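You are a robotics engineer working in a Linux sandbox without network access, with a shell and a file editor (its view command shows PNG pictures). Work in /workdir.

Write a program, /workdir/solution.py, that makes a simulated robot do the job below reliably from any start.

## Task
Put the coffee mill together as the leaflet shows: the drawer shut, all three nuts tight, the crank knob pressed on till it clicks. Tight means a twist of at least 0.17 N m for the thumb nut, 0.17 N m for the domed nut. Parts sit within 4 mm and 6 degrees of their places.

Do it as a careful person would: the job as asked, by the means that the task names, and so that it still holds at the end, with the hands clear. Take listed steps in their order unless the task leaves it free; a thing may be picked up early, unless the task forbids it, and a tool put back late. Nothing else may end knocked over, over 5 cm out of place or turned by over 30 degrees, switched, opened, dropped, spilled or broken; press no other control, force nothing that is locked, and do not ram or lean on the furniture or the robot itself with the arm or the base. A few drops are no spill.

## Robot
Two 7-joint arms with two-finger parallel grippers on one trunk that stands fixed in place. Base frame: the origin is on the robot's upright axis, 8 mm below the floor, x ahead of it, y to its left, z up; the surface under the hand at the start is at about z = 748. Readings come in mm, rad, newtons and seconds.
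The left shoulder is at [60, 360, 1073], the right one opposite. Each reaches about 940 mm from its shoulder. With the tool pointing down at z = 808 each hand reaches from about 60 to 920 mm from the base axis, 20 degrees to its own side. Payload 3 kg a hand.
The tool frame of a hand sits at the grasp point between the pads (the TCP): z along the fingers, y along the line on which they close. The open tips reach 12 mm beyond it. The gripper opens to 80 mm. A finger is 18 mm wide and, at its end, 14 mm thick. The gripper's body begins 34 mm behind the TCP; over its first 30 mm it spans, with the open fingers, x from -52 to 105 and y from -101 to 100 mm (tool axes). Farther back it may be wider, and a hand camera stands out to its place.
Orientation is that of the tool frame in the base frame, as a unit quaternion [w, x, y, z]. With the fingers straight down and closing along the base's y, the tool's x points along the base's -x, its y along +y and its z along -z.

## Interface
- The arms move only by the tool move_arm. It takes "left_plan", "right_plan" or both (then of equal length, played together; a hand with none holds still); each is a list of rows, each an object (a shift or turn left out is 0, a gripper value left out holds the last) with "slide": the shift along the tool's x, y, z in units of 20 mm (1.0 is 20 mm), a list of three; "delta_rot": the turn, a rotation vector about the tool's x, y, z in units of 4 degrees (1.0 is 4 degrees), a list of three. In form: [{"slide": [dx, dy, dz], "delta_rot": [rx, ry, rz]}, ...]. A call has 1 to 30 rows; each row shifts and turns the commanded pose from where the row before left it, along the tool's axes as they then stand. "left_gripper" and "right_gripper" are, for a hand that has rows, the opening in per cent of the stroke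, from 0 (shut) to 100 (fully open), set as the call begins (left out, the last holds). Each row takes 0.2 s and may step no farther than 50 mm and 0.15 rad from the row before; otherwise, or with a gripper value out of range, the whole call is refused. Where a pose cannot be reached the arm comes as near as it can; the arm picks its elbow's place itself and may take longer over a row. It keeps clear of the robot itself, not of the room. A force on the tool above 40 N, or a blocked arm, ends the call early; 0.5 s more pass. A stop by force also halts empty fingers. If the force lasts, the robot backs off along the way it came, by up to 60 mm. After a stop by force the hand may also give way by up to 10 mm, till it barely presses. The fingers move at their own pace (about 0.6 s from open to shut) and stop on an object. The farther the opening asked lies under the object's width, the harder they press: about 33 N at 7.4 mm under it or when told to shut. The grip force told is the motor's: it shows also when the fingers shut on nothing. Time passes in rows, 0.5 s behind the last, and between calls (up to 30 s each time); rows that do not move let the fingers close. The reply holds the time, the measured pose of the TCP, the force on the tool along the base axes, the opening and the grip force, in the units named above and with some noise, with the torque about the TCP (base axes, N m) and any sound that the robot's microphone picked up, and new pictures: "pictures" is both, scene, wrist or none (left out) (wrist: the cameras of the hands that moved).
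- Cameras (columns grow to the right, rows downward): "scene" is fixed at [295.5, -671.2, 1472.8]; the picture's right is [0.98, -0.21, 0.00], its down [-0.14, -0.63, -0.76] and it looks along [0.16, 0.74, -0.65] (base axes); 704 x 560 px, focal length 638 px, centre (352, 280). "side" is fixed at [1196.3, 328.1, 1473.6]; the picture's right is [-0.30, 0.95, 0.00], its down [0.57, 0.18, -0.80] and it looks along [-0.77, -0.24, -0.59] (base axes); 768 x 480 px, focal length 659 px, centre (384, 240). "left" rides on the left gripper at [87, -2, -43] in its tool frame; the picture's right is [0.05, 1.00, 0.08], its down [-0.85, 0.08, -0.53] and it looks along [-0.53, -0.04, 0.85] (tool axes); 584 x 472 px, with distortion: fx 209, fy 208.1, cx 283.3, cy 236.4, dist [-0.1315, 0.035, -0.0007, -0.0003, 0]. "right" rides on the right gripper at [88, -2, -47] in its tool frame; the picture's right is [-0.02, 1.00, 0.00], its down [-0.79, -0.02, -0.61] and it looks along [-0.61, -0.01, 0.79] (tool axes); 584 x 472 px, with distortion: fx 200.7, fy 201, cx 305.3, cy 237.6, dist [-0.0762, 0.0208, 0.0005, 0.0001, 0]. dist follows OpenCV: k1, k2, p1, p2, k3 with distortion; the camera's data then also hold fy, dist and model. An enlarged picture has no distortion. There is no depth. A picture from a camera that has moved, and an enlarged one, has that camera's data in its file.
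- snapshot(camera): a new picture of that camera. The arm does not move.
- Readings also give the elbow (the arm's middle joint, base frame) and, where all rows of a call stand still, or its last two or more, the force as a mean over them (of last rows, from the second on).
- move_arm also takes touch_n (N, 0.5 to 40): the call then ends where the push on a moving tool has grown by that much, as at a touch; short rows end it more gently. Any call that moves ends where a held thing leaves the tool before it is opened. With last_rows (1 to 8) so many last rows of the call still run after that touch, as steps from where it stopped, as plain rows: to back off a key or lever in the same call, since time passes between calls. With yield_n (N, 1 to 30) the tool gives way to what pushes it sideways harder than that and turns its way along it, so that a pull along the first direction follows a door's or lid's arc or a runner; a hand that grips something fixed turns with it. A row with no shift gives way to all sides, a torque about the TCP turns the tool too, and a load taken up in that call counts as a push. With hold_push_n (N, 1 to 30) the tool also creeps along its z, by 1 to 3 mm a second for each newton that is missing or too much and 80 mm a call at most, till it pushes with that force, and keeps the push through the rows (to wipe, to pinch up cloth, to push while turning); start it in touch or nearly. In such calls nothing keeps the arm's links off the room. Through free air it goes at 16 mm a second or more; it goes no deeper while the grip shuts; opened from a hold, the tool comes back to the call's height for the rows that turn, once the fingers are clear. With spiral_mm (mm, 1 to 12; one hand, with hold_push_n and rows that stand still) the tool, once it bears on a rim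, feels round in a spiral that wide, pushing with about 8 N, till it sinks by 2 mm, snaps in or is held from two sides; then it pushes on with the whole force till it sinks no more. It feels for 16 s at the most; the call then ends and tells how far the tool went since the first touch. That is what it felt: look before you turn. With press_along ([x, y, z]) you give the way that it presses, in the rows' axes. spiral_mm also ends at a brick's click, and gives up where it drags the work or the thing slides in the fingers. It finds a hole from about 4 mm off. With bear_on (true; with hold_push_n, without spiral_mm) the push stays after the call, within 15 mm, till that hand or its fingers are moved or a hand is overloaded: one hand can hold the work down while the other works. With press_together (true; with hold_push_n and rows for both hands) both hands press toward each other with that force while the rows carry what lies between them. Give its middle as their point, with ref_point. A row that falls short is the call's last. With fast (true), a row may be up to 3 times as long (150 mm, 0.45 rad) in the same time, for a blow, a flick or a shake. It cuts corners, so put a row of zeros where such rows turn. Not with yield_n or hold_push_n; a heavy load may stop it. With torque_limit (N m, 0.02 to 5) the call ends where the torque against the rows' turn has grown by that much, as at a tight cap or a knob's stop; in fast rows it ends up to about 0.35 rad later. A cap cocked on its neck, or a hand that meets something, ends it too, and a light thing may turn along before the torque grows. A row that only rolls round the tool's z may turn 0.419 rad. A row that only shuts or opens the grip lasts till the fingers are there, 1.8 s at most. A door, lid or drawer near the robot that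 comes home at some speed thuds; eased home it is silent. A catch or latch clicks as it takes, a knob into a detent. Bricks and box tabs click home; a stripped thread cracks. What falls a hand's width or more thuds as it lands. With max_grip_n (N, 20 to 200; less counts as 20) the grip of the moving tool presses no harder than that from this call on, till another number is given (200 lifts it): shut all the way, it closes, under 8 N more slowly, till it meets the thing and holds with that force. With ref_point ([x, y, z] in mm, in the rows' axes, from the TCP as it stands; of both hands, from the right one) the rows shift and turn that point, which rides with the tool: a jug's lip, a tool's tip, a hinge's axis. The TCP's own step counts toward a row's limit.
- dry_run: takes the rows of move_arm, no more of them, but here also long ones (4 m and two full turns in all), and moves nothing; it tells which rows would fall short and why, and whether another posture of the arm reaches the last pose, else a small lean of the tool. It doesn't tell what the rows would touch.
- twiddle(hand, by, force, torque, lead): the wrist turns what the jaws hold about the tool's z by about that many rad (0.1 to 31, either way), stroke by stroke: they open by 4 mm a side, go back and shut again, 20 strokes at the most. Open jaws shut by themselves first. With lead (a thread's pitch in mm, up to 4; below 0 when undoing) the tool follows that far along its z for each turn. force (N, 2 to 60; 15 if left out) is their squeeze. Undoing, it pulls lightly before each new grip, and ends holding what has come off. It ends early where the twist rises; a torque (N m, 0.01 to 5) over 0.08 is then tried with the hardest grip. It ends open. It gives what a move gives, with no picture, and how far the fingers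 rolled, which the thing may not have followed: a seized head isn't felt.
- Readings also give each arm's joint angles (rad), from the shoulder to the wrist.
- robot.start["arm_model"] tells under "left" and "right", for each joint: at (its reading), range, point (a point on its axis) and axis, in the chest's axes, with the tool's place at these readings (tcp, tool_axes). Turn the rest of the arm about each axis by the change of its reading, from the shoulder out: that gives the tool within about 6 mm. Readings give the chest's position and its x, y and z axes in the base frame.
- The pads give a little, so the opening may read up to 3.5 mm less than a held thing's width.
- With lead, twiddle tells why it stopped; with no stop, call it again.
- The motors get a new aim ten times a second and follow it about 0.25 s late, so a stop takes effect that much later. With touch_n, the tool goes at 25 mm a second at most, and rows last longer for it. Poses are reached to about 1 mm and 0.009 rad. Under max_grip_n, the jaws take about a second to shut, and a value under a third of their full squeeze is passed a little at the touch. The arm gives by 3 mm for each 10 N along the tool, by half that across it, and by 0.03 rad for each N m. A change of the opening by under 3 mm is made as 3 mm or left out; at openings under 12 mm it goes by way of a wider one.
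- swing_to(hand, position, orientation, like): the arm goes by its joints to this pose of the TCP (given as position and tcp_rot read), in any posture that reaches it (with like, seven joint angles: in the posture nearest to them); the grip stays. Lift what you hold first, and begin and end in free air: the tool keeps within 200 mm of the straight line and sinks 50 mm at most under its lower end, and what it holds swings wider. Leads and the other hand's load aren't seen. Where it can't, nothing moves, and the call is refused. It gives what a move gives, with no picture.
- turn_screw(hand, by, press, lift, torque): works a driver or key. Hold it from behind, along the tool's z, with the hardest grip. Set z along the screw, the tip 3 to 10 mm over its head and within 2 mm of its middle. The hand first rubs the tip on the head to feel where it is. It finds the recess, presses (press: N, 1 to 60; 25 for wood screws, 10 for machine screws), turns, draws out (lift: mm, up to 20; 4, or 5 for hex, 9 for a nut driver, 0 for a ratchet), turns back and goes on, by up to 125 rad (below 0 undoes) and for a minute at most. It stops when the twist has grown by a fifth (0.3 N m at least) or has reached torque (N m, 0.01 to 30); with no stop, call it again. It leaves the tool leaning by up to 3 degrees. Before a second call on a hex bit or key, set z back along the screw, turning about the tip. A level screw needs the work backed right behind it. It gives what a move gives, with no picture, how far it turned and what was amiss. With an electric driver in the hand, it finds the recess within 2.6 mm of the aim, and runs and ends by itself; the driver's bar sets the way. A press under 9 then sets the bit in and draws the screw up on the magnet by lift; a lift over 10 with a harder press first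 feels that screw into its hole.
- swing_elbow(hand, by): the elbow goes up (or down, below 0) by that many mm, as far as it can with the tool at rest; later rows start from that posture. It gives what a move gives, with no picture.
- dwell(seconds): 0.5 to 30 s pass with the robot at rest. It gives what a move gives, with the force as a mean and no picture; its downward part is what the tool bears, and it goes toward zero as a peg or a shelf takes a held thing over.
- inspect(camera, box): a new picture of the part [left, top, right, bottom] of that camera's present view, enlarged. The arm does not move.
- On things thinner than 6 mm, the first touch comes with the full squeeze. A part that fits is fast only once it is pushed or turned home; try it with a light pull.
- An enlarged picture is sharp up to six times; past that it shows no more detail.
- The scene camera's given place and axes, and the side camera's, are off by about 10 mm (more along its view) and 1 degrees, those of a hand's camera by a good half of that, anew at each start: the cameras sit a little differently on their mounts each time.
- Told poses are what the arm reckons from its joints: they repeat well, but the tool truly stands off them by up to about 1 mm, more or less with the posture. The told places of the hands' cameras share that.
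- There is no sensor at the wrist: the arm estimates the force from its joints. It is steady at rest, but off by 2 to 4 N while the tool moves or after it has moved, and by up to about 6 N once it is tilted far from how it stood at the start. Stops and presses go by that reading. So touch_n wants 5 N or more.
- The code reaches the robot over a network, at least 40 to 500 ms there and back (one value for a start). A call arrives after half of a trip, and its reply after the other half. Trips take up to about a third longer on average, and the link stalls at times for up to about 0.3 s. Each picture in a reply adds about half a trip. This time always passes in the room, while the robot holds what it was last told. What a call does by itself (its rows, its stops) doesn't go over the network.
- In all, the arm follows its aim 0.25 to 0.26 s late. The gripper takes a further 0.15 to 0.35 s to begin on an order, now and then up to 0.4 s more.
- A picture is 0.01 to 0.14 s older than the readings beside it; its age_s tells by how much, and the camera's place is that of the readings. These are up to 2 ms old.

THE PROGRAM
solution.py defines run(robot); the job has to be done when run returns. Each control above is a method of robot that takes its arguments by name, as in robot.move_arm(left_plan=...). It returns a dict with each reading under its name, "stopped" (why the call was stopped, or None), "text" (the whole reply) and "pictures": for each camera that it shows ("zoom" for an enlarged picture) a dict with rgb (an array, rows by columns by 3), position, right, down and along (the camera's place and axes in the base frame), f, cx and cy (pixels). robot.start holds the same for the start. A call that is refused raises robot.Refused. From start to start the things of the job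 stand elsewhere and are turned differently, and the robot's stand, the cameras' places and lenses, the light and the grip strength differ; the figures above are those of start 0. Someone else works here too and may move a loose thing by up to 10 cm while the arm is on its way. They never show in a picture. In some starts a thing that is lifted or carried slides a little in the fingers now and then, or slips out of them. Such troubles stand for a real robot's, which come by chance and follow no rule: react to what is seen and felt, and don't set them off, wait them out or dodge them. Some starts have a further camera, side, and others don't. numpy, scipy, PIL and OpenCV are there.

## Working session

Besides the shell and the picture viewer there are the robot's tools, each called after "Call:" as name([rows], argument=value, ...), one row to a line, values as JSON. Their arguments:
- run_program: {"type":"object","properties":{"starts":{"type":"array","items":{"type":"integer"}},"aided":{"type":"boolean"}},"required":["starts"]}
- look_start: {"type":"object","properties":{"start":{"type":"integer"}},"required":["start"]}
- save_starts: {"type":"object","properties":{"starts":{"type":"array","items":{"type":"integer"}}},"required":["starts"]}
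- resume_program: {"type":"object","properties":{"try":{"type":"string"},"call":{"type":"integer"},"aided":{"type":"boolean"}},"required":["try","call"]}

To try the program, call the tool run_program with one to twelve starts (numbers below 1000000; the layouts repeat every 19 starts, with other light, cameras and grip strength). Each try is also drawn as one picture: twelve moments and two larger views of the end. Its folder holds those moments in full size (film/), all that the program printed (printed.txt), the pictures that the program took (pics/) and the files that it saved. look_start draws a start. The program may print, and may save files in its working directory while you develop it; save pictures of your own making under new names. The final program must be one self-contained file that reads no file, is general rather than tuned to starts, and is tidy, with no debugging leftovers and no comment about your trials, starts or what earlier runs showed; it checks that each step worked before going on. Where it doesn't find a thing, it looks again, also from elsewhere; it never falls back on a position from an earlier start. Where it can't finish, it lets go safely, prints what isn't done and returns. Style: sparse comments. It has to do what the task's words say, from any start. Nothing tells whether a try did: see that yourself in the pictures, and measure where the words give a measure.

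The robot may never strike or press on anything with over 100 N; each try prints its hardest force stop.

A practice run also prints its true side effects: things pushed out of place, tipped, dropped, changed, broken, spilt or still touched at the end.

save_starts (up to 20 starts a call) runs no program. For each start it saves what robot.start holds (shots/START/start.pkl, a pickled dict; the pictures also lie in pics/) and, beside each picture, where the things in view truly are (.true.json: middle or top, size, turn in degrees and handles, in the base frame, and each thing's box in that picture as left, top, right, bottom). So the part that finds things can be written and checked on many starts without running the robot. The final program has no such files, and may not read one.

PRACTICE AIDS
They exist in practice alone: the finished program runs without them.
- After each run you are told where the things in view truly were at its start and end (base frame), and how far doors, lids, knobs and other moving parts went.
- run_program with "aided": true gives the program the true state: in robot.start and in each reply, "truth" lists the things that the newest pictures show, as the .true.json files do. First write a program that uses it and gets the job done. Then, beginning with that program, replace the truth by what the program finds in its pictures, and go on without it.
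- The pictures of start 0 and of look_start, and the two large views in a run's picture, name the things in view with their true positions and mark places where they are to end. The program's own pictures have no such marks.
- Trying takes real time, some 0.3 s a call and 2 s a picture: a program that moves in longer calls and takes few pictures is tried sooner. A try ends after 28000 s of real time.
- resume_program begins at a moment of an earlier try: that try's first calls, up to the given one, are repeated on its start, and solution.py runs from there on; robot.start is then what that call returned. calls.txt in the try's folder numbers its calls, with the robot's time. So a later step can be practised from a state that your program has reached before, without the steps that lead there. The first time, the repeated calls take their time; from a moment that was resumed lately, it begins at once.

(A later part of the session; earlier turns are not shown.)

```bash
cd /workdir && cat src/c_parts.py src/e_bench.py
```

```text
# ---------------------------------------------------------------- the mill (nominal mm; each start has its own scale)

CASE_TOP, CASE_FRONT, CASE_FLOOR = 95.0, 56.9, 11.6
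STUD_X, STUD_SHOULDER, STUD_TOP = 59.1, 143.4, 162.0
LID_KNOB_Y, CRANK_PIN_X, REST_TOP = 30.45, 85.9, 13.3


def segment(r, y, z, n=25):
    a = np.linspace(np.arcsin(y / r), np.pi - np.arcsin(y / r), n)
    return np.c_[r * np.cos(a), r * np.sin(a), np.full(n, z)]


def cog(z):
    a = np.radians(np.arange(12)[:, None] * 30 + np.array([-9.0, -5.5, 5.5, 9.0])).ravel()
    r = np.tile([19.05, 17.65, 17.65, 19.05], 12)
    return np.c_[r * np.cos(a), r * np.sin(a), np.full(48, z)]


def case_mesh():
    def face(a, z0, z1, y):
        return np.array([[a, y, z1], [a, y, z0], [-a, y, z0], [-a, y, z1]])

    stud = lathe((5.24, CASE_TOP), (5.24, STUD_SHOULDER), (2.85, STUD_SHOULDER), (2.85, 160.5), (1.9, STUD_TOP), n=20)
    walls = loft([face(40.66, 11.42, 53.46, 48), face(40.66, 11.42, 53.46, -CASE_FRONT),
                  face(64.5, 11.41, 84.25, -CASE_FRONT), face(64.5, 11.41, 84.25, CASE_FRONT)])
    return (block(-73.8, 73.8, -66.3, 66.3, 0.9, 11.4) + walls + holed_plate(72.2, 62.65, 23.4, 84.25, CASE_TOP)
            + block(-23.85, 23.85, -CASE_FRONT - 0.1, -CASE_FRONT, 63.6, 76.6)
            + stud.moved(shift(STUD_X)) + stud.moved(shift(-STUD_X)))


def part_meshes():
    hole, rail = lathe((3.43, -0.02), (3.43, 7.27), n=24), block(-3.7, 3.7, -46, 46, 4, REST_TOP)
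    return {
        'case': case_mesh(),
        'drawer': loft([oblong(-39.55, 39.55, 0, 101.1, 0), oblong(-39.55, 39.55, 0, 101.1, 40.1),
                        oblong(-35.58, 35.58, 0.1, 97.1, 40.1), oblong(-35.58, 35.58, 0.1, 97.1, 3.5)])
        + block(-45.17, 45.17, -7.8, 0.2, 0.7, 45.8)
        + lathe((4.1, 7.8), (4.1, 19.5), (9.55, 19.5), (9.55, 27.6), n=24).moved(shift(z=23.8) @ turn(EX, 90)),
        'ring': lathe((22.88, 0.2), (22.88, 21.4), (26.7, 21.4), (26.7, 31.8), (17.9, 31.8), (17.9, 0.2), closed=True),
        'spindle': lathe((2.4, 0), (2.4, 7.3), (15.3, 7.3), (15.3, 13.5), (6.5, 41.3), (4.73, 41.3), (4.73, 110.6), n=24)
        + block(-3.15, 3.15, -3.15, 3.15, 110.6, 128.6) + lathe((2.83, 128.6), (2.83, 138.5), (1.85, 140), n=20),
        'hopper': lathe((30.47, 0.5), (30.47, 13.5), (49.5, 38.45), (49.5, 47.5), (46.6, 47.5), (46.6, 39.5),
                        (25.86, 11.2), (27.2, 10.6), (27.2, 0.5), closed=True, n=60),
        'bridge': block(-70.45, 70.45, -10.4, 10.4, 0, 7.25) + lathe((5.2, -0.02), (5.2, 7.27), n=24)
        + hole.moved(shift(STUD_X)) + hole.moved(shift(-STUD_X)),
        'thumb nut': lathe((7.5, 0), (7.5, 2.9), (11.8, 2.9), (11.8, 12), (9.5, 12.65), (4, 12.65), (3.2, 11.88))
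        + lathe((3.2, 11), (3.2, 11.9)),
        'lid': loft([segment(45.55, 12.35, 0), segment(45.55, 12.35, 6.05)])
        + loft([segment(50.8, 11.6, 6.05), segment(50.8, 11.6, 8.45)])
        + lathe((4.66, 8.45), (4.66, 11.3), (6.65, 13.3), (6.65, 22.3), (5.15, 23.8), n=24).moved(shift(y=LID_KNOB_Y)),
        'sleeve': lathe((8.6, 0), (8.6, 12.65), (5.5, 12.65), (5.2, 0), closed=True),
        'setting ring': loft([cog(0), cog(7.4)]) + block(-3.5, 3.5, -3.5, 3.5, -0.02, 7.42),
        'crank': block(-10.32, 10.32, -10.32, 10.32, 0, 10.6) + block(-3.62, 3.62, -3.62, 3.62, -0.02, 10.62)
        + block(10.32, 93.3, -6.55, 6.55, 0.9, 6.4)
        + lathe((3.8, 6.4), (3.8, 23.7), (2.8, 24.7), n=20).moved(shift(CRANK_PIN_X)),
        'domed nut': lathe((7.47, 0), (7.47, 3.15), (10.9, 3.15), (10.9, 12.25), (7.5, 12.65), (7.5, 15.15),
                           (3.65, 18.55)),
        'knob': lathe((4.6, 12), (4.6, 0), (10.43, 0), (10.43, 17.73))
        + lathe((10.5, 17.73), (15.07, 23.7), (15.07, 34.2), (12.7, 37.55), (6.2, 39.9)),
        'rest': block(-66.5, 66.5, -47, 47, 0, 4) + rail.moved(shift(40.5)) + rail.moved(shift(-40.5)),
        'holder': block(-28.6, 28.6, -28.6, 28.6, 0, 5) + lathe((22.9, 5), (22.9, 22.7), (16.5, 22.7), (16.5, 10.5)),
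    }


def leaflet_meshes(width):
    """The lower rim of the leaning leaflet, by which it is found, and the room that it takes up."""
    a = width / 2
    bars = block(-a, a, 0, 2, 0, 1), block(-a, 2 - a, 2, 130, 0, 1), block(a - 2, a, 2, 130, 0, 1)
    solid = loft([oblong(-a - 10, a + 10, 0, 0.95 * a, 0), oblong(-a - 10, a + 10, 0.93 * a, 0.95 * a, 1.29 * a)])
    return [bar.moved(turn(EX, 54)) for bar in bars], solid


ROUND = 24
TURNS = {'case': 1, 'drawer': 1, 'spindle': 4, 'bridge': 2, 'lid': 1, 'setting ring': 4, 'crank': 1,
         'rest': 2, 'holder': 4}
# the ways in which a part can lie, other than upright
TIPPED = {
    'drawer': [turn(EY, 90), turn(EY, -90), turn(EY, 180)],
    'ring': [turn(EY, 79.8), turn(EY, 180)],
    'spindle': [turn(EY, 95.7)],
    'hopper': [turn(EY, 63.4), turn(EY, 180)],
    'bridge': [turn(EX, 90)],
    'thumb nut': [turn(EY, 90), turn(EY, 180)],
    'lid': [turn(EX, 132), turn(EX, -134.5)],
    'sleeve': [turn(EY, 90)],
    'setting ring': [turn(EY, 90)],
    'crank': [turn(EX, 90), turn(EX, -90), turn(EY, 190.2)],
    'domed nut': [turn(EY, 90), turn(EY, 139)],
    'knob': [turn(EY, 78.9), turn(EY, 180)],
    'holder': [turn(EY, 180)],
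}
# the ranges of log(red / green), log(green / blue) and log(brightness)
BRASS, STEEL = ((-0.1, 0.7, 3.3), (0.55, 3.0, 5.1)), ((-0.2, -0.15, 4.0), (0.3, 0.42, 5.5))
IRON, WOOD = ((-0.5, -0.25, 2.0), (0.35, 0.45, 3.8)), ((0.05, 0.15, 3.5), (0.55, 1.2, 5.3))
STUFF = {'ring': STEEL, 'spindle': STEEL, 'sleeve': STEEL, 'bridge': IRON, 'crank': IRON, 'lid': BRASS, 'thumb nut': BRASS,
         'setting ring': BRASS, 'domed nut': BRASS, 'hopper': ((0.6, -0.3, 2.8), (2.2, 1.6, 4.5))}
# where a part that lies on a wrong side can be pinched: how far up its axis, and how wide it is there
WAISTS = {'ring': (26.6, 53.0), 'hopper': (7.0, 60.6), 'thumb nut': (7.5, 23.0), 'sleeve': (6.3, 16.6),
          'setting ring': (3.7, 37.3), 'domed nut': (7.7, 21.4), 'knob': (9.0, 20.5)}
LOOK_ALIKE = {'thumb nut': 'domed nut', 'domed nut': 'thumb nut'}

# seat: the part's pose on the case; depth: its way in from the first contact; release: how far short of the seat the
# hand lets it go; slack: how far short it may come to rest; play: how far it may be turned while feeling for its way in
Fitting = namedtuple('Fitting', 'kind seat depth release slack play host', defaults=(0.0, 2.2, 0.0, None))
LEAFLET = [
    Fitting('drawer', shift(0, -CASE_FRONT, CASE_FLOOR), 101.0, release=58.0, slack=90.0),
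    Fitting('ring', shift(z=74.5), 20.5),
    Fitting('spindle', shift(z=54.2), 52.0),
    Fitting('hopper', shift(z=CASE_TOP), 10.4),
    Fitting('bridge', shift(z=STUD_SHOULDER), 50.5, release=8.0, play=1.0, host='spindle'),
    Fitting('thumb nut', shift(STUD_X, 0, 150.8), 11.7, slack=8.8),
    Fitting('thumb nut', shift(-STUD_X, 0, 150.8), 11.7, slack=8.8),
    Fitting('lid', shift(z=136.4), 14.0, play=1.5),
    Fitting('lid', shift(z=136.4) @ turn(EZ, 180), 14.0, play=1.5),
    Fitting('sleeve', shift(z=150.8), 43.2, host='spindle'),
    Fitting('setting ring', shift(z=164.8), 29.2, play=7.0, host='spindle'),
    Fitting('crank', shift(z=172.2), 21.8, play=7.0, host='spindle'),
    Fitting('domed nut', shift(z=182.8), 11.2, slack=8.8, host='spindle'),
    Fitting('knob', shift(CRANK_PIN_X, 0, 178.6), 18.3, slack=12.0, host='crank'),
]

# G: the tool's pose in the part's frame; exact: whether the part can be fitted from this grip
Grip = namedtuple('Grip', 'G width cost exact')


def pinches(kind, scale):
    z, width = np.array(WAISTS[kind]) * scale
    return [Grip(shift(z=z) @ turn(EY, pitch) @ DOWN @ shift(x, 0, -7.5), width, 0.0, False)
            for pitch in range(-165, 166, 5) for x in (-3.5, 3.5)]


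def part_grips(scale):
    def grips(point, width, yaws=(0,), exact=15, roll=0, cost=0.0, pitches=(0, -15, 15, -26, 26, -36, 36, -45, 45)):
        return [Grip(pose(np.array(point) * scale) @ turn(EX, roll) @ turn(EZ, yaw) @ turn(EY, pitch) @ DOWN,
                     width * scale, cost, abs(pitch) <= exact) for pitch in pitches for yaw in yaws]

    both, round_about, never = (0, 180), range(0, 360, 30), -1
    return {
        'case': [g for y in (-42.5, 42.5) for g in grips((0, y, 88), 41.3, both, pitches=(0,))],
        'drawer': [g for x in (-37.57, 37.57) for g in grips((x, 18, 42), 3.5, (90,), pitches=(-15,))
                   + grips((x, 40, 38), 3.5, (90, -90), never)] + grips((0, 99.1, 38), 3.5, both, never, cost=2.0),
        'ring': grips((0, 0, 35.5), 52.6),
        'spindle': grips((0, 0, 123), 6.4, exact=26) + grips((-6.5, 0, 96), 9.2, exact=51, pitches=(-51,))
        + [g for x in (-1, 1) for g in grips((4 * x, 0, 58), 9.0, exact=never, pitches=(96 * x, 76 * x))],
        'hopper': grips((0, 44.8, 35.5), 4.6, both, roll=-33),
        'bridge': grips((0, 0, 14.5), 20.7, exact=0),
        'thumb nut': grips((0, 0, 15), 22),
        'lid': grips((0, LID_KNOB_Y, 24.5), 12, round_about),
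        'sleeve': grips((0, 0, 14.2), 16),
        'setting ring': grips((0, 0, 13.6), 37.3, (0, 30, 60), 0),
        'crank': grips((0, 0, 14.5), 20.6, both, 0) + grips((35, 0, 14), 13.1, both, never, cost=1.0)
        + grips((CRANK_PIN_X, 0, 21), 6, round_about, never, cost=3.0),
        'domed nut': grips((0, 0, 15.5), 21),
        'knob': grips((0, 0, 31), 29.3, pitches=(0, -15, 15)) + grips((-2.5, 0, 31.5), 29.3, exact=42, pitches=(-42,))
        + [g for x in (-1, 1) for g in grips((3 * x, 0, 29.5), 29.3, exact=never, pitches=(79 * x, 59 * x, 99 * x))]
        + grips((0, 7, 20), 39.3, both, never, -90, 2.0, (0,)),
    }


# ---------------------------------------------------------------- what stands where

class Thing:
    def __init__(self, kind, mesh, T):
        self.kind, self.mesh, self.T = kind, mesh, T
        self.seated, self.guesses = False, []  # guesses: where on the case it may have come to rest

    @property
    def solid(self):
        return self.mesh, self.T

    @property
    def middle(self):
        return self.corners().mean(0)

    def corners(self, margin=0.0):
        return apply(self.T, self.mesh.corners(margin))

    def cloud(self):
        return apply(self.T, self.mesh.cloud())

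    def encloses(self, points):
        p = apply(inv(self.T), points)
        return ((p > self.mesh.V.min(0) - 0.5) & (p < self.mesh.V.max(0) + 0.5)).all(1)

    def near(self, T, within=12.0):
        return norm(apply(self.T - T, self.mesh.corners()), axis=1).max() < within

    def tipped(self):
        return self.kind in WAISTS and angle(self.T[:3, 2], EZ) > (130 if self.kind == 'knob' else 40)

    def turns(self):
        n = TURNS.get(self.kind, ROUND)
        return [turn(EZ, 360 * k / n) for k in range(n)]


def box_gap(boxes, T, points, most=30.0):
    """The least distance of the points from boxes that stand at T."""
    lo, hi = boxes[:, ::2], boxes[:, 1::2]
    p = (points - T[:3, 3]) @ T[:3, :3]
    p = p[((p > lo.min(0) - most) & (p < hi.max(0) + most)).all(1)]
    for a, b in zip(lo, hi):
        near = p[(p[:, 2] > a[2] - most) & (p[:, 2] < b[2] + most)]
        if len(near):
            most = min(most, norm(np.maximum(np.maximum(a - near, near - b), 0), axis=1).min())
    return most


def box_floors(boxes, T):
    return T[2, 3] + np.minimum(boxes[:, ::2] * T[2, :3], boxes[:, 1::2] * T[2, :3]).sum(1)


# T: the part's pose, turned the way round that suits the grip; opening: of the fingers as they come or go
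Hold = namedtuple('Hold', 'cost arm grip T opening')


class Bench:
    """The things on the table, and the ways for a hand to get at them."""

    def __init__(self, robot):
        self.robot = robot
        self.arms = [Arm(robot, 'left'), Arm(robot, 'right')]
        self.middle = np.mean([arm.T[1, 3] for arm in self.arms]) + 20
        self.table, self.things = 742.0, []
        self.case = self.goal = self.ground = None
        self.roomy = False
        self.set_scale(1.0)

    @property
    def site(self):
        return self.case.T if self.goal is None else self.goal

    def set_scale(self, scale):
        self.scale, self.grips = scale, part_grips(scale)
        self.meshes = {kind: mesh.scaled(scale) for kind, mesh in part_meshes().items()}
        for thing in self.things:
            thing.mesh = self.meshes.get(thing.kind, thing.mesh)

    def sized(self, T):
        return pose(T[:3, 3] * self.scale, T)

    def on_case(self, T):
        return self.case.T @ self.sized(T)

    def part(self, kind):
        return next(t for t in self.things if t.kind == kind)

    def loose(self):
        return [t for t in self.things if t.kind in self.grips and t not in self.mill()]

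    def mill(self):
        return [self.case, *(t for t in self.things if t.seated)]

    def mill_mesh(self):
        return sum((t.mesh.moved(inv(self.case.T) @ t.T) for t in self.mill()[1:]), self.case.mesh)

    def shift_mill(self, T):
        move = T @ inv(self.case.T)
        for thing in self.mill():
            thing.T = move @ thing.T

    def cloud(self, *but):
        return np.vstack([np.zeros((0, 3))] + [t.cloud() for t in self.things if t not in but])

    def solids(self, near, *but):
        return [t.solid for t in self.things if t not in but and norm(t.middle - near) < 220]

    def room(self, arm, T, opening, cloud):
        """The gap between the arm, with its tool at T, and all else; the fingertips may come right down to the table."""
        gap = 30.0
        for boxes, at in arm.bulk(T, opening):
            floors = box_floors(boxes, at) - self.table
            tips = (boxes[:, 4] > -13) & (floors > 0.3)
            gap = box_gap(boxes, at, cloud, min(gap, floors[~tips].min()))
        return gap

    def other(self, arm):
        return self.arms[arm is self.arms[0]]

    def berth(self, arm, p):
        """Where a hand waits while the other works at p; None if there is no such place near the table."""
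        bearings = np.radians(np.arange(0, 61, 10)) * arm.sign
        places = arm.shoulder + np.c_[320 * np.cos(bearings), 320 * np.sin(bearings), 0 * bearings + 70]
        places = places[(np.abs(places[:, 1] - self.middle) < 660) | (bearings == 0)]
        gaps = np.minimum(norm((places - p)[:, :2], axis=1), 420)
        return tool_pose(places[gaps.argmax()], 0) if gaps.max() > 320 else None

    def reaches(self, arm, T):
        return self.berth(self.other(arm), T[:3, 3]) is not None and arm.posture(T) is not None

    def holds(self, thing, T, grips=None, arms=None, cloud=None):
        """For each arm and grip, the best way to have the hand on the thing when it stands at T."""
        cloud = self.cloud(thing) if cloud is None else cloud
        cloud = cloud[norm((cloud - T[:3, 3])[:, :2], axis=1) < 420]
        poses = [T @ S for S in thing.turns()]
        for grip in grips or (pinches(thing.kind, self.scale) if thing.tipped() else self.grips[thing.kind]):
            tools = [P @ grip.G for P in poses]
            for arm in arms or self.arms:
                best = None
                for strain, k in sorted((arm.strain(tool) + 6 * abs(tool[2, 1]), k) for k, tool in enumerate(tools)):
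                    if strain + grip.cost + 1 >= (best.cost if best else np.inf):
                        break
                    gap, spare = self.finger_room(arm, tools[k], grip.width, cloud)
                    cost = strain + grip.cost + 12 / np.clip(gap, 0.1, 12) + 14 / spare - 1
                    if gap > 2 and (not best or cost < best.cost) and all(self.reaches(arm, shift(z=h) @ tools[k])
                                                                          for h in (0, 110)):
                        best = Hold(cost, arm, grip, poses[k], grip.width + spare)
                if best:
                    yield best

    def finger_room(self, arm, tool, width, cloud):
        """The gap round the hand on its way to a grip, and how much wider than the grip the fingers may be."""
        for spare in (14.0, 7.0):
            low = self.room(arm, tool, width + spare, cloud)
            gap = min(self.room(arm, drawn_back(tool, h), width + spare, cloud) for h in (4, 25)) if low > 0.8 else 0.0
            if gap > 4.5:
                break
        return gap, spare

    def travel(self, arm, T, opening=None):
        other = self.other(arm)
        berth = self.berth(other, T[:3, 3])
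        if berth is None:
            raise Trouble('the hands would come too near each other')
        aside = other.sign * (other.T[1, 3] - berth[1, 3]) > -10 and norm((other.T[:3, 3] - other.shoulder)[:2]) < 345
        if not aside or other.T[2, 3] < berth[2, 3] - 10:
            self.fly(other, berth)
        self.fly(arm, T, opening)

    def fly(self, arm, T, opening=None):
        """Up, across above everything in the way, and down to T."""
        cloud = self.cloud(arm.load)
        width = max(arm.width, opening or 0)
        load = arm.load and arm.load.mesh.box()

        def gap(P):
            hand = min(self.room(arm, P, width, cloud), P[2, 3] - TIP - self.table)
            if not arm.load:
                return hand
            return min(hand, box_gap(load, P @ arm.hold, cloud), box_floors(load, P @ arm.hold)[0] - self.table + 8)

        start = arm.aim = arm.T
        for height in np.arange(min(start[2, 3], T[2, 3], self.table + 460), self.table + 480, 20):
            a, b = (arm.drawn_in(shift(z=height - P[2, 3]) @ P) if height > P[2, 3] else P for P in (start, T))
            across = arm.arc(a, b)
            if all(gap(P) > 20 for P in [a, b, *across]):
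                break
        rise = [*between(start, a, 25), a] if a is not start else []
        sink = [b, *between(b, T, 18)] if b is not T else []
        arm.go(rise + across + sink, grip=opening)
        if T[2, 3] > self.table + 200:
            arm.raise_elbow()

    def park(self):
        for arm in sorted(self.arms, key=lambda arm: arm.T[2, 3]):
            berth = self.berth(arm, self.other(arm).shoulder)
            if arm.miss(berth)[0] > 10:
                self.fly(arm, berth)

    def refit(self, thing, views, prior, reach, T=None, axes=None):
        T = thing.T if T is None else T
        return fit(thing.mesh, T, views, prior, reach, self.solids(apply(T, thing.mesh.corners().mean(0)), thing), axes)
```

```bash
cd /workdir && cat src/h_fit.py src/i_job.py
```

```text
# ---------------------------------------------------------------- fitting the parts

PITCH, TIGHT, NUT_GRIP = 1.0, 0.24, 30


def likeliest(misses):
    """Where to try next for a hole that is not at any of the misses; it is less sure along the camera's view."""
    grid = np.mgrid[-3:3.01:0.15, -2.1:2.11:0.15].transpose(1, 2, 0)
    chance = (1 + ((grid / [1.3, 0.9]) ** 2).sum(-1)) ** -2.5
    for miss in misses:
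        chance *= 1 - 0.7 * np.exp(-(norm(grid - miss, axis=-1) / 0.42) ** 4)
    return grid.reshape(-1, 2)[cv2.GaussianBlur(chance, (0, 0), 2).argmax()]


def ramp(a, b, step):
    """Angles from a to b that begin gently."""
    done = np.cumsum(np.minimum(step / 3 * np.arange(1, 99), step))
    return [*(a + np.sign(b - a) * done[done < abs(b - a)]), b]


class Fitter(Planner):
    def look_past_load(self, arm, points):
        view = arm.look(points)
        view.blockers += [(arm.load.mesh, arm.T @ arm.hold)] if arm.load else []
        return view

    def look_at_mill(self, arm):
        points = np.vstack([t.cloud()[::20] for t in self.mill()])
        return self.look_past_load(arm, points[points[:, 2] > self.table + (90 if self.part('ring').seated else 0)])

    def spin(self, degrees):
        """Turns the model of the spindle and of all that turns with it."""
        axis = self.part('spindle').T
        for thing in self.mill():
            if thing.kind in ('spindle', 'setting ring', 'crank', 'domed nut', 'knob'):
                thing.T = axis @ turn(EZ, degrees) @ inv(axis) @ thing.T

    def sight_host(self, host, views):
        if host.kind == 'crank':
            host.T = self.refit(host, views, [0.5, 0.5, 0.2, 0, 0, 3], 3)[0]
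            return
        lean = 0.3 if self.part('bridge').seated else 1.0
        fits = [self.refit(host, views, [0, 0, 0.2, lean, lean, 6], 2, host.T @ turn(EZ, yaw)) for yaw in (0, -15, 15, -30, 30, 45)]
        host.T = best_fit(fits)[0]
        print('  host', ps(inv(self.case.T) @ host.T), apply(inv(self.case.T) @ host.T, [0, 0, 140]), [(round(yaw_of(T)), round(float(q), 2)) for T, q in fits], true('spindle'))  #DEV

    def way_in(self, fitting, way):
        """The part's pose when it has that far still to go, on whatever it is threaded onto."""
        T = self.case.T @ short_of(fitting._replace(seat=self.sized(fitting.seat)), way)
        host = fitting.host and self.part(fitting.host).T
        if fitting.host == 'crank':
            T[:2, 3] = apply(host, np.array([CRANK_PIN_X, 0, 20]) * self.scale)[:2]
        elif fitting.host and (fitting.kind != 'bridge' or way > 20.3 * self.scale):
            T[:2, 3] = apply(host, [0, 0, T[2, 3] - host[2, 3]])[:2]
        return T @ turn(EZ, wrap(yaw_of(host) - yaw_of(T), 90)) if fitting.kind in ('setting ring', 'crank') else T

    def line_up(self, arm, fitting, path):
        """Brings the load before its place, and looks how the two stand."""
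        depth = fitting.depth * self.scale
        aside = 26 * (fitting.kind in ('bridge', 'crank'))
        before = (lambda: shift(z=4) @ path(depth + 17)) if fitting.kind == 'drawer' else (lambda: path(depth + 10))
        height = max(50, self.table + 190 - before()[2, 3])
        self.travel(arm, arm.drawn_in(shift(z=height) @ before() @ inv(arm.hold) @ shift(y=aside)))
        self.check_hold(arm)
        views = [self.look_at_mill(arm)]
        self.sight_mill(views, 4)
        size = 50 if fitting.kind in ('drawer', 'ring', 'spindle', 'hopper', 'lid') else 18
        near = apply(path(0.0), block(-size, size, -size, size, -5, min(depth, 50) + 5).V)
        views.append(self.look_past_load(arm, near))
        arm.move(before() @ inv(arm.hold) @ shift(y=aside), 12)
        views.append(self.look_past_load(arm, near))
        self.sight_mill(views)
        if fitting.host:
            self.sight_host(self.part(fitting.host), views[1:])
        self.check_hold(arm)

    def lower(self, arm, fitting, path):
        """Lowers the load along its path, feeling round where it meets an edge; tells how far it has still to go."""
        across = np.array([unit(np.cross(EZ, arm.T[:3, 1])), unit(arm.T[:3, 1] * [1, 1, 0])])
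        depth, offset, twist = fitting.depth * self.scale, np.zeros(2), 0.0

        def tool(way):
            return pose(offset @ across) @ path(way) @ turn(EZ, twist) @ inv(arm.hold)

        def left():
            return (arm.T @ arm.hold - path(0.0))[2, 3]

        def aside():
            return across @ (arm.T @ arm.hold - path(left()))[:3, 3]

        arm.go(between(arm.aim, tool(depth + 8), 8) + between(tool(depth + 8), tool(depth + 2.5), 2))
        arm.home_in(tool(depth + 2.5), point=arm.hold[:3, 3], tries=2)
        for _ in range(5):
            arm.follow([tool(way) for way in np.arange(left() - 1, fitting.release - 4, -1.5)], touch_n=7)
            edge, misses = left(), [aside(), offset]
            print('  down to', round(edge, 2), aside(), arm.force, now())  #DEV
            if edge < fitting.release + fitting.slack:
                break
            for peck in range(24 if edge > depth - 4 or fitting.kind == 'bridge' else 9):
                offset, twist = likeliest(misses), fitting.play * (0, 1, -1)[peck % 3]
                lifted = shift(z=tool(edge + 1.5)[2, 3] - arm.aim[2, 3]) @ arm.aim
                arm.go([lifted, *(tool(edge + way) for way in (1.5, 1.5, 0, -1.5, -3))], rest=0)
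                misses += [aside(), offset]
                print('    peck', round(edge - left(), 2), offset, aside(), twist, arm.force)  #DEV
                if left() < edge - 1.6:
                    break
            else:
                break
        return left()

    def slide_in(self, arm, fitting, path):
        """Lays the drawer's end on the ledge before its opening and slides it in; tells how far it has still to go."""
        depth = fitting.depth * self.scale

        def tool(way, z):
            return path(way) @ shift(aside, 0, z) @ inv(arm.hold)

        for aside in (0.0, 1.3, -1.3):
            arm.move(tool(depth + 3.5, 4), 3)
            arm.home_in(tool(depth + 3.5, 4), point=apply(arm.hold, [0, depth, 0]), tries=2)
            arm.follow(between(arm.aim, tool(depth + 3.5, -1.3), 1.5) + [tool(depth - way, -1) for way in np.arange(-3, 12, 1.5)],
                       touch_n=8)
            self.sight_mill([self.look_at_mill(arm)], 1.5, [shift(y=y) for y in (0, 4, 8, 12)], 5)
            left = -(inv(path(0.0)) @ arm.T @ arm.hold)[1, 3]
            print('  drawer in', round(depth - left, 1), arm.force)  #DEV
            if left < depth - 6:
                arm.touch(tool(fitting.release, 0), 10, 3)
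                return -(inv(path(0.0)) @ arm.T @ arm.hold)[1, 3]
            arm.move(tool(depth + 6, 0), 3)
            arm.move(tool(depth + 10, 4), 3)
            self.check_hold(arm)
        return depth

    def look_over(self, arm, thing, *starts):
        """Looks at a part from where the hand is and from higher up; tells whether it is near one of the poses."""
        views = [arm.look(thing.corners(20))]
        arm.move(arm.drawn_in(shift(z=55) @ arm.aim), 14)
        views += [arm.look(thing.corners(20)), self.look_at_mill(arm)]
        starts = [inv(self.case.T) @ T for T in (thing.T, *starts)]
        for view in views:
            view.blockers.append(thing.solid)
        self.sight_mill(views, 3)
        for view in views:
            view.blockers.pop()
        fits = [self.refit(thing, views[:2], [1.5, 1.5, 3, 2, 2, 4], 3, self.case.T @ T) for T in starts]
        thing.T, quality = best_fit(fits)
        print('  over', thing.kind, ps(inv(self.case.T) @ thing.T), [round(float(q), 2) for _, q in fits], true(thing.kind, self, thing))  #DEV
        return quality > MILL_FIT

    def off_seat(self, thing, fitting):
        """How far the part is short of its seat, how far beside its way there, and how much it leans."""
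        off = inv(self.way_in(fitting, 0.0)) @ thing.T
        way = (short_of(fitting, 1.0) - fitting.seat)[:3, 3]
        return off[:3, 3] @ way, norm(np.cross(off[:3, 3], way)), angle(off[:3, 2], EZ)

    def in_place(self, thing, fitting):
        short, beside, lean = self.off_seat(thing, fitting)
        loose_fit = fitting.slack > 3
        return (-3 < short < fitting.slack + 0.5 and beside < (8 if fitting.kind == 'drawer' else 3)
                and lean < (12 if loose_fit else 5.5) and all(arm.load is not thing for arm in self.arms))

    def put_on(self, thing, fitting):
        hold = self.fetch(thing, fitting)
        arm, way_round = hold.arm, pose(R=inv(self.on_case(fitting.seat)) @ hold.T)

        def path(way):
            return self.way_in(fitting, way) @ way_round

        self.line_up(arm, fitting, path)
        thing.guesses = [inv(self.case.T) @ path(way) for way in np.arange(0, fitting.depth, 5)]
        left = (self.slide_in if fitting.kind == 'drawer' else self.lower)(arm, fitting, path)
        if left > fitting.depth * self.scale - 2.2:
            arm.move(path(left + 17) @ inv(arm.hold), 4)
            raise Trouble(f'the {thing.kind} did not go in')
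        self.let_go(arm, hold.opening)
        if not self.look_over(arm, thing, path(0.0)):
            raise Trouble(f'the {thing.kind} is not where it was let go', thing)
        print(' mounted', thing.kind, np.array(self.off_seat(thing, fitting)), now())  #DEV

    def mount(self, fitting):
        loads = [arm.load for arm in self.arms]
        thing = max((t for t in self.loose() if t.kind == fitting.kind), key=lambda t: (t in loads, t.middle[2] > self.table + 90))
        if not self.in_place(thing, fitting):
            if fitting.kind == 'drawer' and not self.roomy:
                self.make_room()
            self.put_on(thing, fitting)
        if not self.in_place(thing, fitting):
            raise Trouble(f'the {thing.kind} is not in its place')
        thing.seated = True
        return thing

    def shut(self, drawer, fitting):
        arms = self.pushers(self.case.T, self.cloud(*self.mill()))
        if not arms:
            raise Trouble('there is no room to push the drawer')
        arm, way = arms[0], max(self.off_seat(drawer, fitting)[0], 0) / self.scale + 12
        self.travel(arm, shift(z=30) @ self.on_case(pushing(way + 10)), 0)
        self.sight_mill([self.look_at_mill(arm)], 4)
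        arm.move(self.on_case(pushing(way)), 8)
        arm.touch(self.on_case(pushing(-2.0)), 12, 2)
        print('  pushed', ps(inv(self.on_case(pushing(0))) @ arm.T), arm.force)  #DEV
        arm.go(between(arm.aim, self.on_case(pushing(12)), 4))
        arm.move(shift(z=30) @ self.on_case(pushing(30)), 10)
        before, drawer.T = drawer.T, self.on_case(fitting.seat)
        if not self.look_over(arm, drawer, self.way_in(fitting, 6.0), before) or self.off_seat(drawer, fitting)[0] > 1.8:
            raise Trouble('the drawer is not shut')

    def come_over(self, arm, thing, yaw, opening):
        """Brings the hand over a part of the mill and finds just where it is."""
        top = apply(thing.T, [0, 0, thing.mesh.V[:, 2].max() + TIP])
        self.travel(arm, tool_pose(top + 75 * EZ, yaw), 45)
        views = [self.look_at_mill(arm), arm.look(thing.corners(16))]
        self.sight_mill(views[:1], 4)
        top = apply(thing.T, [0, 0, thing.mesh.V[:, 2].max() + TIP])
        arm.move(tool_pose(top + 16 * EZ, yaw), 14)
        views.append(arm.look(thing.corners(16)))
        self.sight_mill(views)
        thing.T, quality = self.refit(thing, views[1:], [1, 1, 2, 1, 1, 0], 2)
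        print('  come over', ps(inv(self.case.T) @ thing.T), round(quality, 2))  #DEV
        if quality < MILL_FIT:
            raise Trouble(f'the {thing.kind} is not where it was', self.case)
        arm.fingers(opening)

    def handiest(self, thing, lift):
        """The arm that stands most easily over a part."""
        p = thing.middle + lift * EZ
        return min(self.arms, key=lambda arm: arm.strain(tool_pose(p, arm.easy_yaw(p))) + arm.miss(pose(p))[0] / 500)

    def screw(self, arm, nut, fitting, first, last):
        """Runs the nut down in strokes between two yaws; tells whether it then stands the twist that makes it tight."""
        seat, height = self.way_in(fitting, 0.0)[:3, 3], max(self.off_seat(nut, fitting)[0], 0)
        grip = self.grips[nut.kind][0]

        def tool(yaw):
            return tool_pose(seat + (max(height - 0.6, 0) + grip.G[2, 3]) * EZ, yaw)

        def stroke(end, step, **limit):
            arm.follow([arm.aim, *map(tool, ramp(first, end, step))], rest=0, grip=0, max_grip_n=NUT_GRIP, **limit)
            held, stopped, yaw = arm.width, arm.stopped, first + wrap(lean_and_yaw(arm.aim)[1] - first + 160) - 160
            print('   stroke', round(first - yaw), round(height, 1), arm.width, arm.force, arm.torque[2], bool(stopped))  #DEV
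            if abs(held - grip.width) > 3.5 or stopped and 'torque' not in stopped:
                raise Trouble(f'the fingers lost the {nut.kind}')
            arm.go([arm.aim, *map(tool, ramp(yaw, first, 23.5))], rest=0, grip=grip.width + 7)
            return bool(stopped)

        if arm.touch(tool(first), 10, 3) and arm.miss(tool(first))[0] > 2:
            raise Trouble(f'the fingers met something by the {nut.kind}')
        arm.home_in(tool(first), tries=2)
        while height > -0.4:
            stroke(last, 23.5)
            height -= PITCH * (first - last) / 360
        for _ in range(int(900 / (first - last))):
            if all(stroke(first - 60, 6, torque_limit=TIGHT) for _ in range(2)):
                stroke(first - 30, 6)
                return True
            stroke(last, 23.5)
        return False

    def tighten(self, nut, fitting):
        opening = self.grips[nut.kind][0].width + 7
        if nut.kind == 'thumb nut':
            arm, sweep = self.handiest(nut, 100), 130
            yaw = arm.easy_yaw(nut.middle)
        else:
            teams = list(self.teams(self.case.T, yaw_of(self.part('crank').T)))
            if not teams:
                raise Trouble('found no way to hold the crank')
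            (_, arm, yaw), sweep = min(teams, key=lambda team: team[0]), 42
        self.come_over(arm, nut, yaw + sweep, opening)
        other = self.other(arm)
        if fitting.host:
            self.fly(other, shift(z=30) @ self.post(self.case.T, yaw, 80), 0)
            other.move(self.post(self.case.T, yaw, 30), 12)
            other.move(self.post(self.case.T, yaw), 6)
            print('  post', other.miss(self.post(self.case.T, yaw)), other.force)  #DEV
        try:
            tight = self.screw(arm, nut, fitting, yaw + sweep, yaw - sweep)
        finally:
            if fitting.host:
                other.move(self.post(self.case.T, yaw - 5, 30), 6)
                other.move(shift(z=30) @ self.post(self.case.T, yaw, 80), 12)
                self.fly(other, self.berth(other, nut.middle))
                self.spin(yaw + 13 - yaw_of(self.part('crank').T))
        arm.move(shift(z=35) @ arm.aim, 8)
        before, nut.T = nut.T, self.way_in(fitting, 0.0)
        if not self.look_over(arm, nut, before, shift(z=3) @ nut.T) or self.off_seat(nut, fitting)[0] > 1.5 or not tight:
            raise Trouble(f'the {nut.kind} is not tight')

    def sight_crank(self, arm):
        crank, axis = self.part('crank'), self.part('spindle').T
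        view = arm.look(apply(self.case.T, circle(100 * self.scale, 185 * self.scale)))
        prior = [0.4, 0.4, 0.3, 0, 0, 5]
        T, quality = self.refit(crank, [view], prior, 8)
        if quality < SURE_FIT:
            starts = (axis @ turn(EZ, yaw) @ inv(axis) @ crank.T for yaw in range(0, 360, 6))
            T, quality = best_fit(fit(crank.mesh, T, [view], prior, 5, [self.part('domed nut').solid]) for T in starts)
        self.spin(yaw_of(T) - yaw_of(crank.T))
        print('  crank', ps(inv(self.case.T) @ T), round(quality, 2), true('crank'), true('spindle'), true('setting ring'), true('case'))  #DEV

    def point_crank(self):
        """Turns the crank, by the tight domed nut, the way that the leaflet shows."""
        nut, grip = self.part('domed nut'), self.grips['domed nut'][0]
        arm = self.handiest(nut, 110)
        for _ in range(5):
            p, yaw = apply(nut.T, grip.G[:3, 3]), arm.easy_yaw(nut.middle)
            self.travel(arm, tool_pose(p + 105 * EZ, yaw), 45)
            self.sight_crank(arm)
            self.sight_mill([self.look_at_mill(arm)], 3)
            error = wrap(yaw_of(self.case.T) - yaw_of(self.part('crank').T))
            if abs(error) < 1.5:
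                return
            self.come_over(arm, nut, yaw - error / 2, grip.width + 7)
            p = apply(nut.T, grip.G[:3, 3])
            arm.touch(tool_pose(p, yaw - error / 2), 10, 3)
            arm.go([arm.aim] + [tool_pose(p, yaw + error * k) for k in -np.cos(np.linspace(0, np.pi, int(abs(error) / 5) + 4)) / 2],
                   rest=3, grip=0, max_grip_n=NUT_GRIP)
            arm.fingers(grip.width + 7)
            self.spin(error)
            arm.move(shift(z=35) @ arm.aim, 8)
        raise Trouble('the crank does not point the way of the leaflet')

    def press(self, knob, fitting):
        arm = self.handiest(knob, 100)
        yaw = arm.easy_yaw(knob.middle)
        self.come_over(arm, knob, yaw, 0)
        seat = self.way_in(fitting, 0.0)
        home = tool_pose(apply(seat, [0, 0, knob.mesh.V[:, 2].max() + TIP]), yaw)
        arm.home_in(shift(z=self.off_seat(knob, fitting)[0] + 4) @ home, tries=2)
        clicked = False
        for force in (14, 22, 29, 36):
            arm.touch(shift(z=-20) @ home, force)
            clicked = clicked or 'click' in arm.text
            print('  pressed', force, (arm.T - home)[:3, 3], arm.force)  #DEV
            if clicked:
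                break
        arm.move(shift(z=30) @ home, 6)
        before, knob.T = knob.T, seat
        if not self.look_over(arm, knob, before) or self.off_seat(knob, fitting)[0] > (2.0 if clicked else 0.8):
            raise Trouble('the knob has not clicked on')


# ---------------------------------------------------------------- the job

class Job(Fitter):
    def __init__(self, robot):
        super().__init__(robot)
        self.lost = []

    def free_hands(self):
        """Notes loads that are gone, and takes empty hands off whatever they are on."""
        for arm in self.arms:
            arm.rows([STILL] * 2)
            arm.aim = arm.T
            if arm.load and not arm.holds_load():
                thing, arm.load = arm.load, None
                if thing is not self.case:
                    thing.T = shift(*arm.T[:2, 3]) @ self.resting(thing, np.eye(4))
                self.lost.append(thing)
            if not arm.load and arm.squeeze > 5 and arm.width > 2:
                arm.fingers(arm.width + 7)
            if arm.load is self.case:
                T = arm.T @ arm.hold
                self.set_down(Hold(0.0, arm, arm.grip, shift(*T[:2, 3], self.table) @ turn(EZ, yaw_of(T)), arm.width + 7))
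                self.lost.append(self.case)
            elif arm.T[2, 3] < self.table + 290:
                arm.touch(arm.drawn_in(drawn_back(arm.T, 30)), 12, 4)

    def recover(self):
        self.free_hands()
        while self.lost:
            thing = self.lost[0]
            if any(arm.load is thing for arm in self.arms):
                self.put_aside(thing, self.picks(thing))
            else:
                self.find_again(thing)
            self.lost = [t for t in self.lost if t is not thing]

    def insist(self, step, *args):
        for attempt in range(7):
            try:
                if attempt:
                    self.recover()
                return step(*args)
            except (Trouble, self.robot.Refused) as trouble:
                print(f'{trouble}; trying again')
                on_trouble(self, trouble)  #DEV
                self.lost += getattr(trouble, 'things', ())
                last = trouble
        raise Trouble(str(last))

    def assemble(self, undone):
        finish = {'drawer': self.shut, 'thumb nut': self.tighten, 'domed nut': self.tighten, 'knob': self.press}
        while undone:
            fitting = undone[0]
            thing = self.insist(self.mount, fitting)
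            if fitting.kind in finish:
                save(self, (len(undone), thing))  #DEV
                self.insist(finish[fitting.kind], thing, fitting)
            if fitting.kind in ('domed nut', 'knob'):
                self.insist(self.point_crank)
            undone.pop(0)
            save(self, (len(undone), None))  #DEV

    def withdraw(self):
        self.unload()
        self.park()


def run(robot):
    job, undone = Job(robot), list(LEAFLET)
    try:
        job.insist(job.survey)
        job.insist(job.make_room)
        job.assemble(undone)
        print('The mill is put together.')
    except Trouble as trouble:
        print(f'Gave up: {trouble}. Not done: {", ".join(f.kind for f in undone)}.')
    try:
        job.insist(job.withdraw)
    except Trouble as trouble:
        print(f'The hands are not clear: {trouble}.')
```

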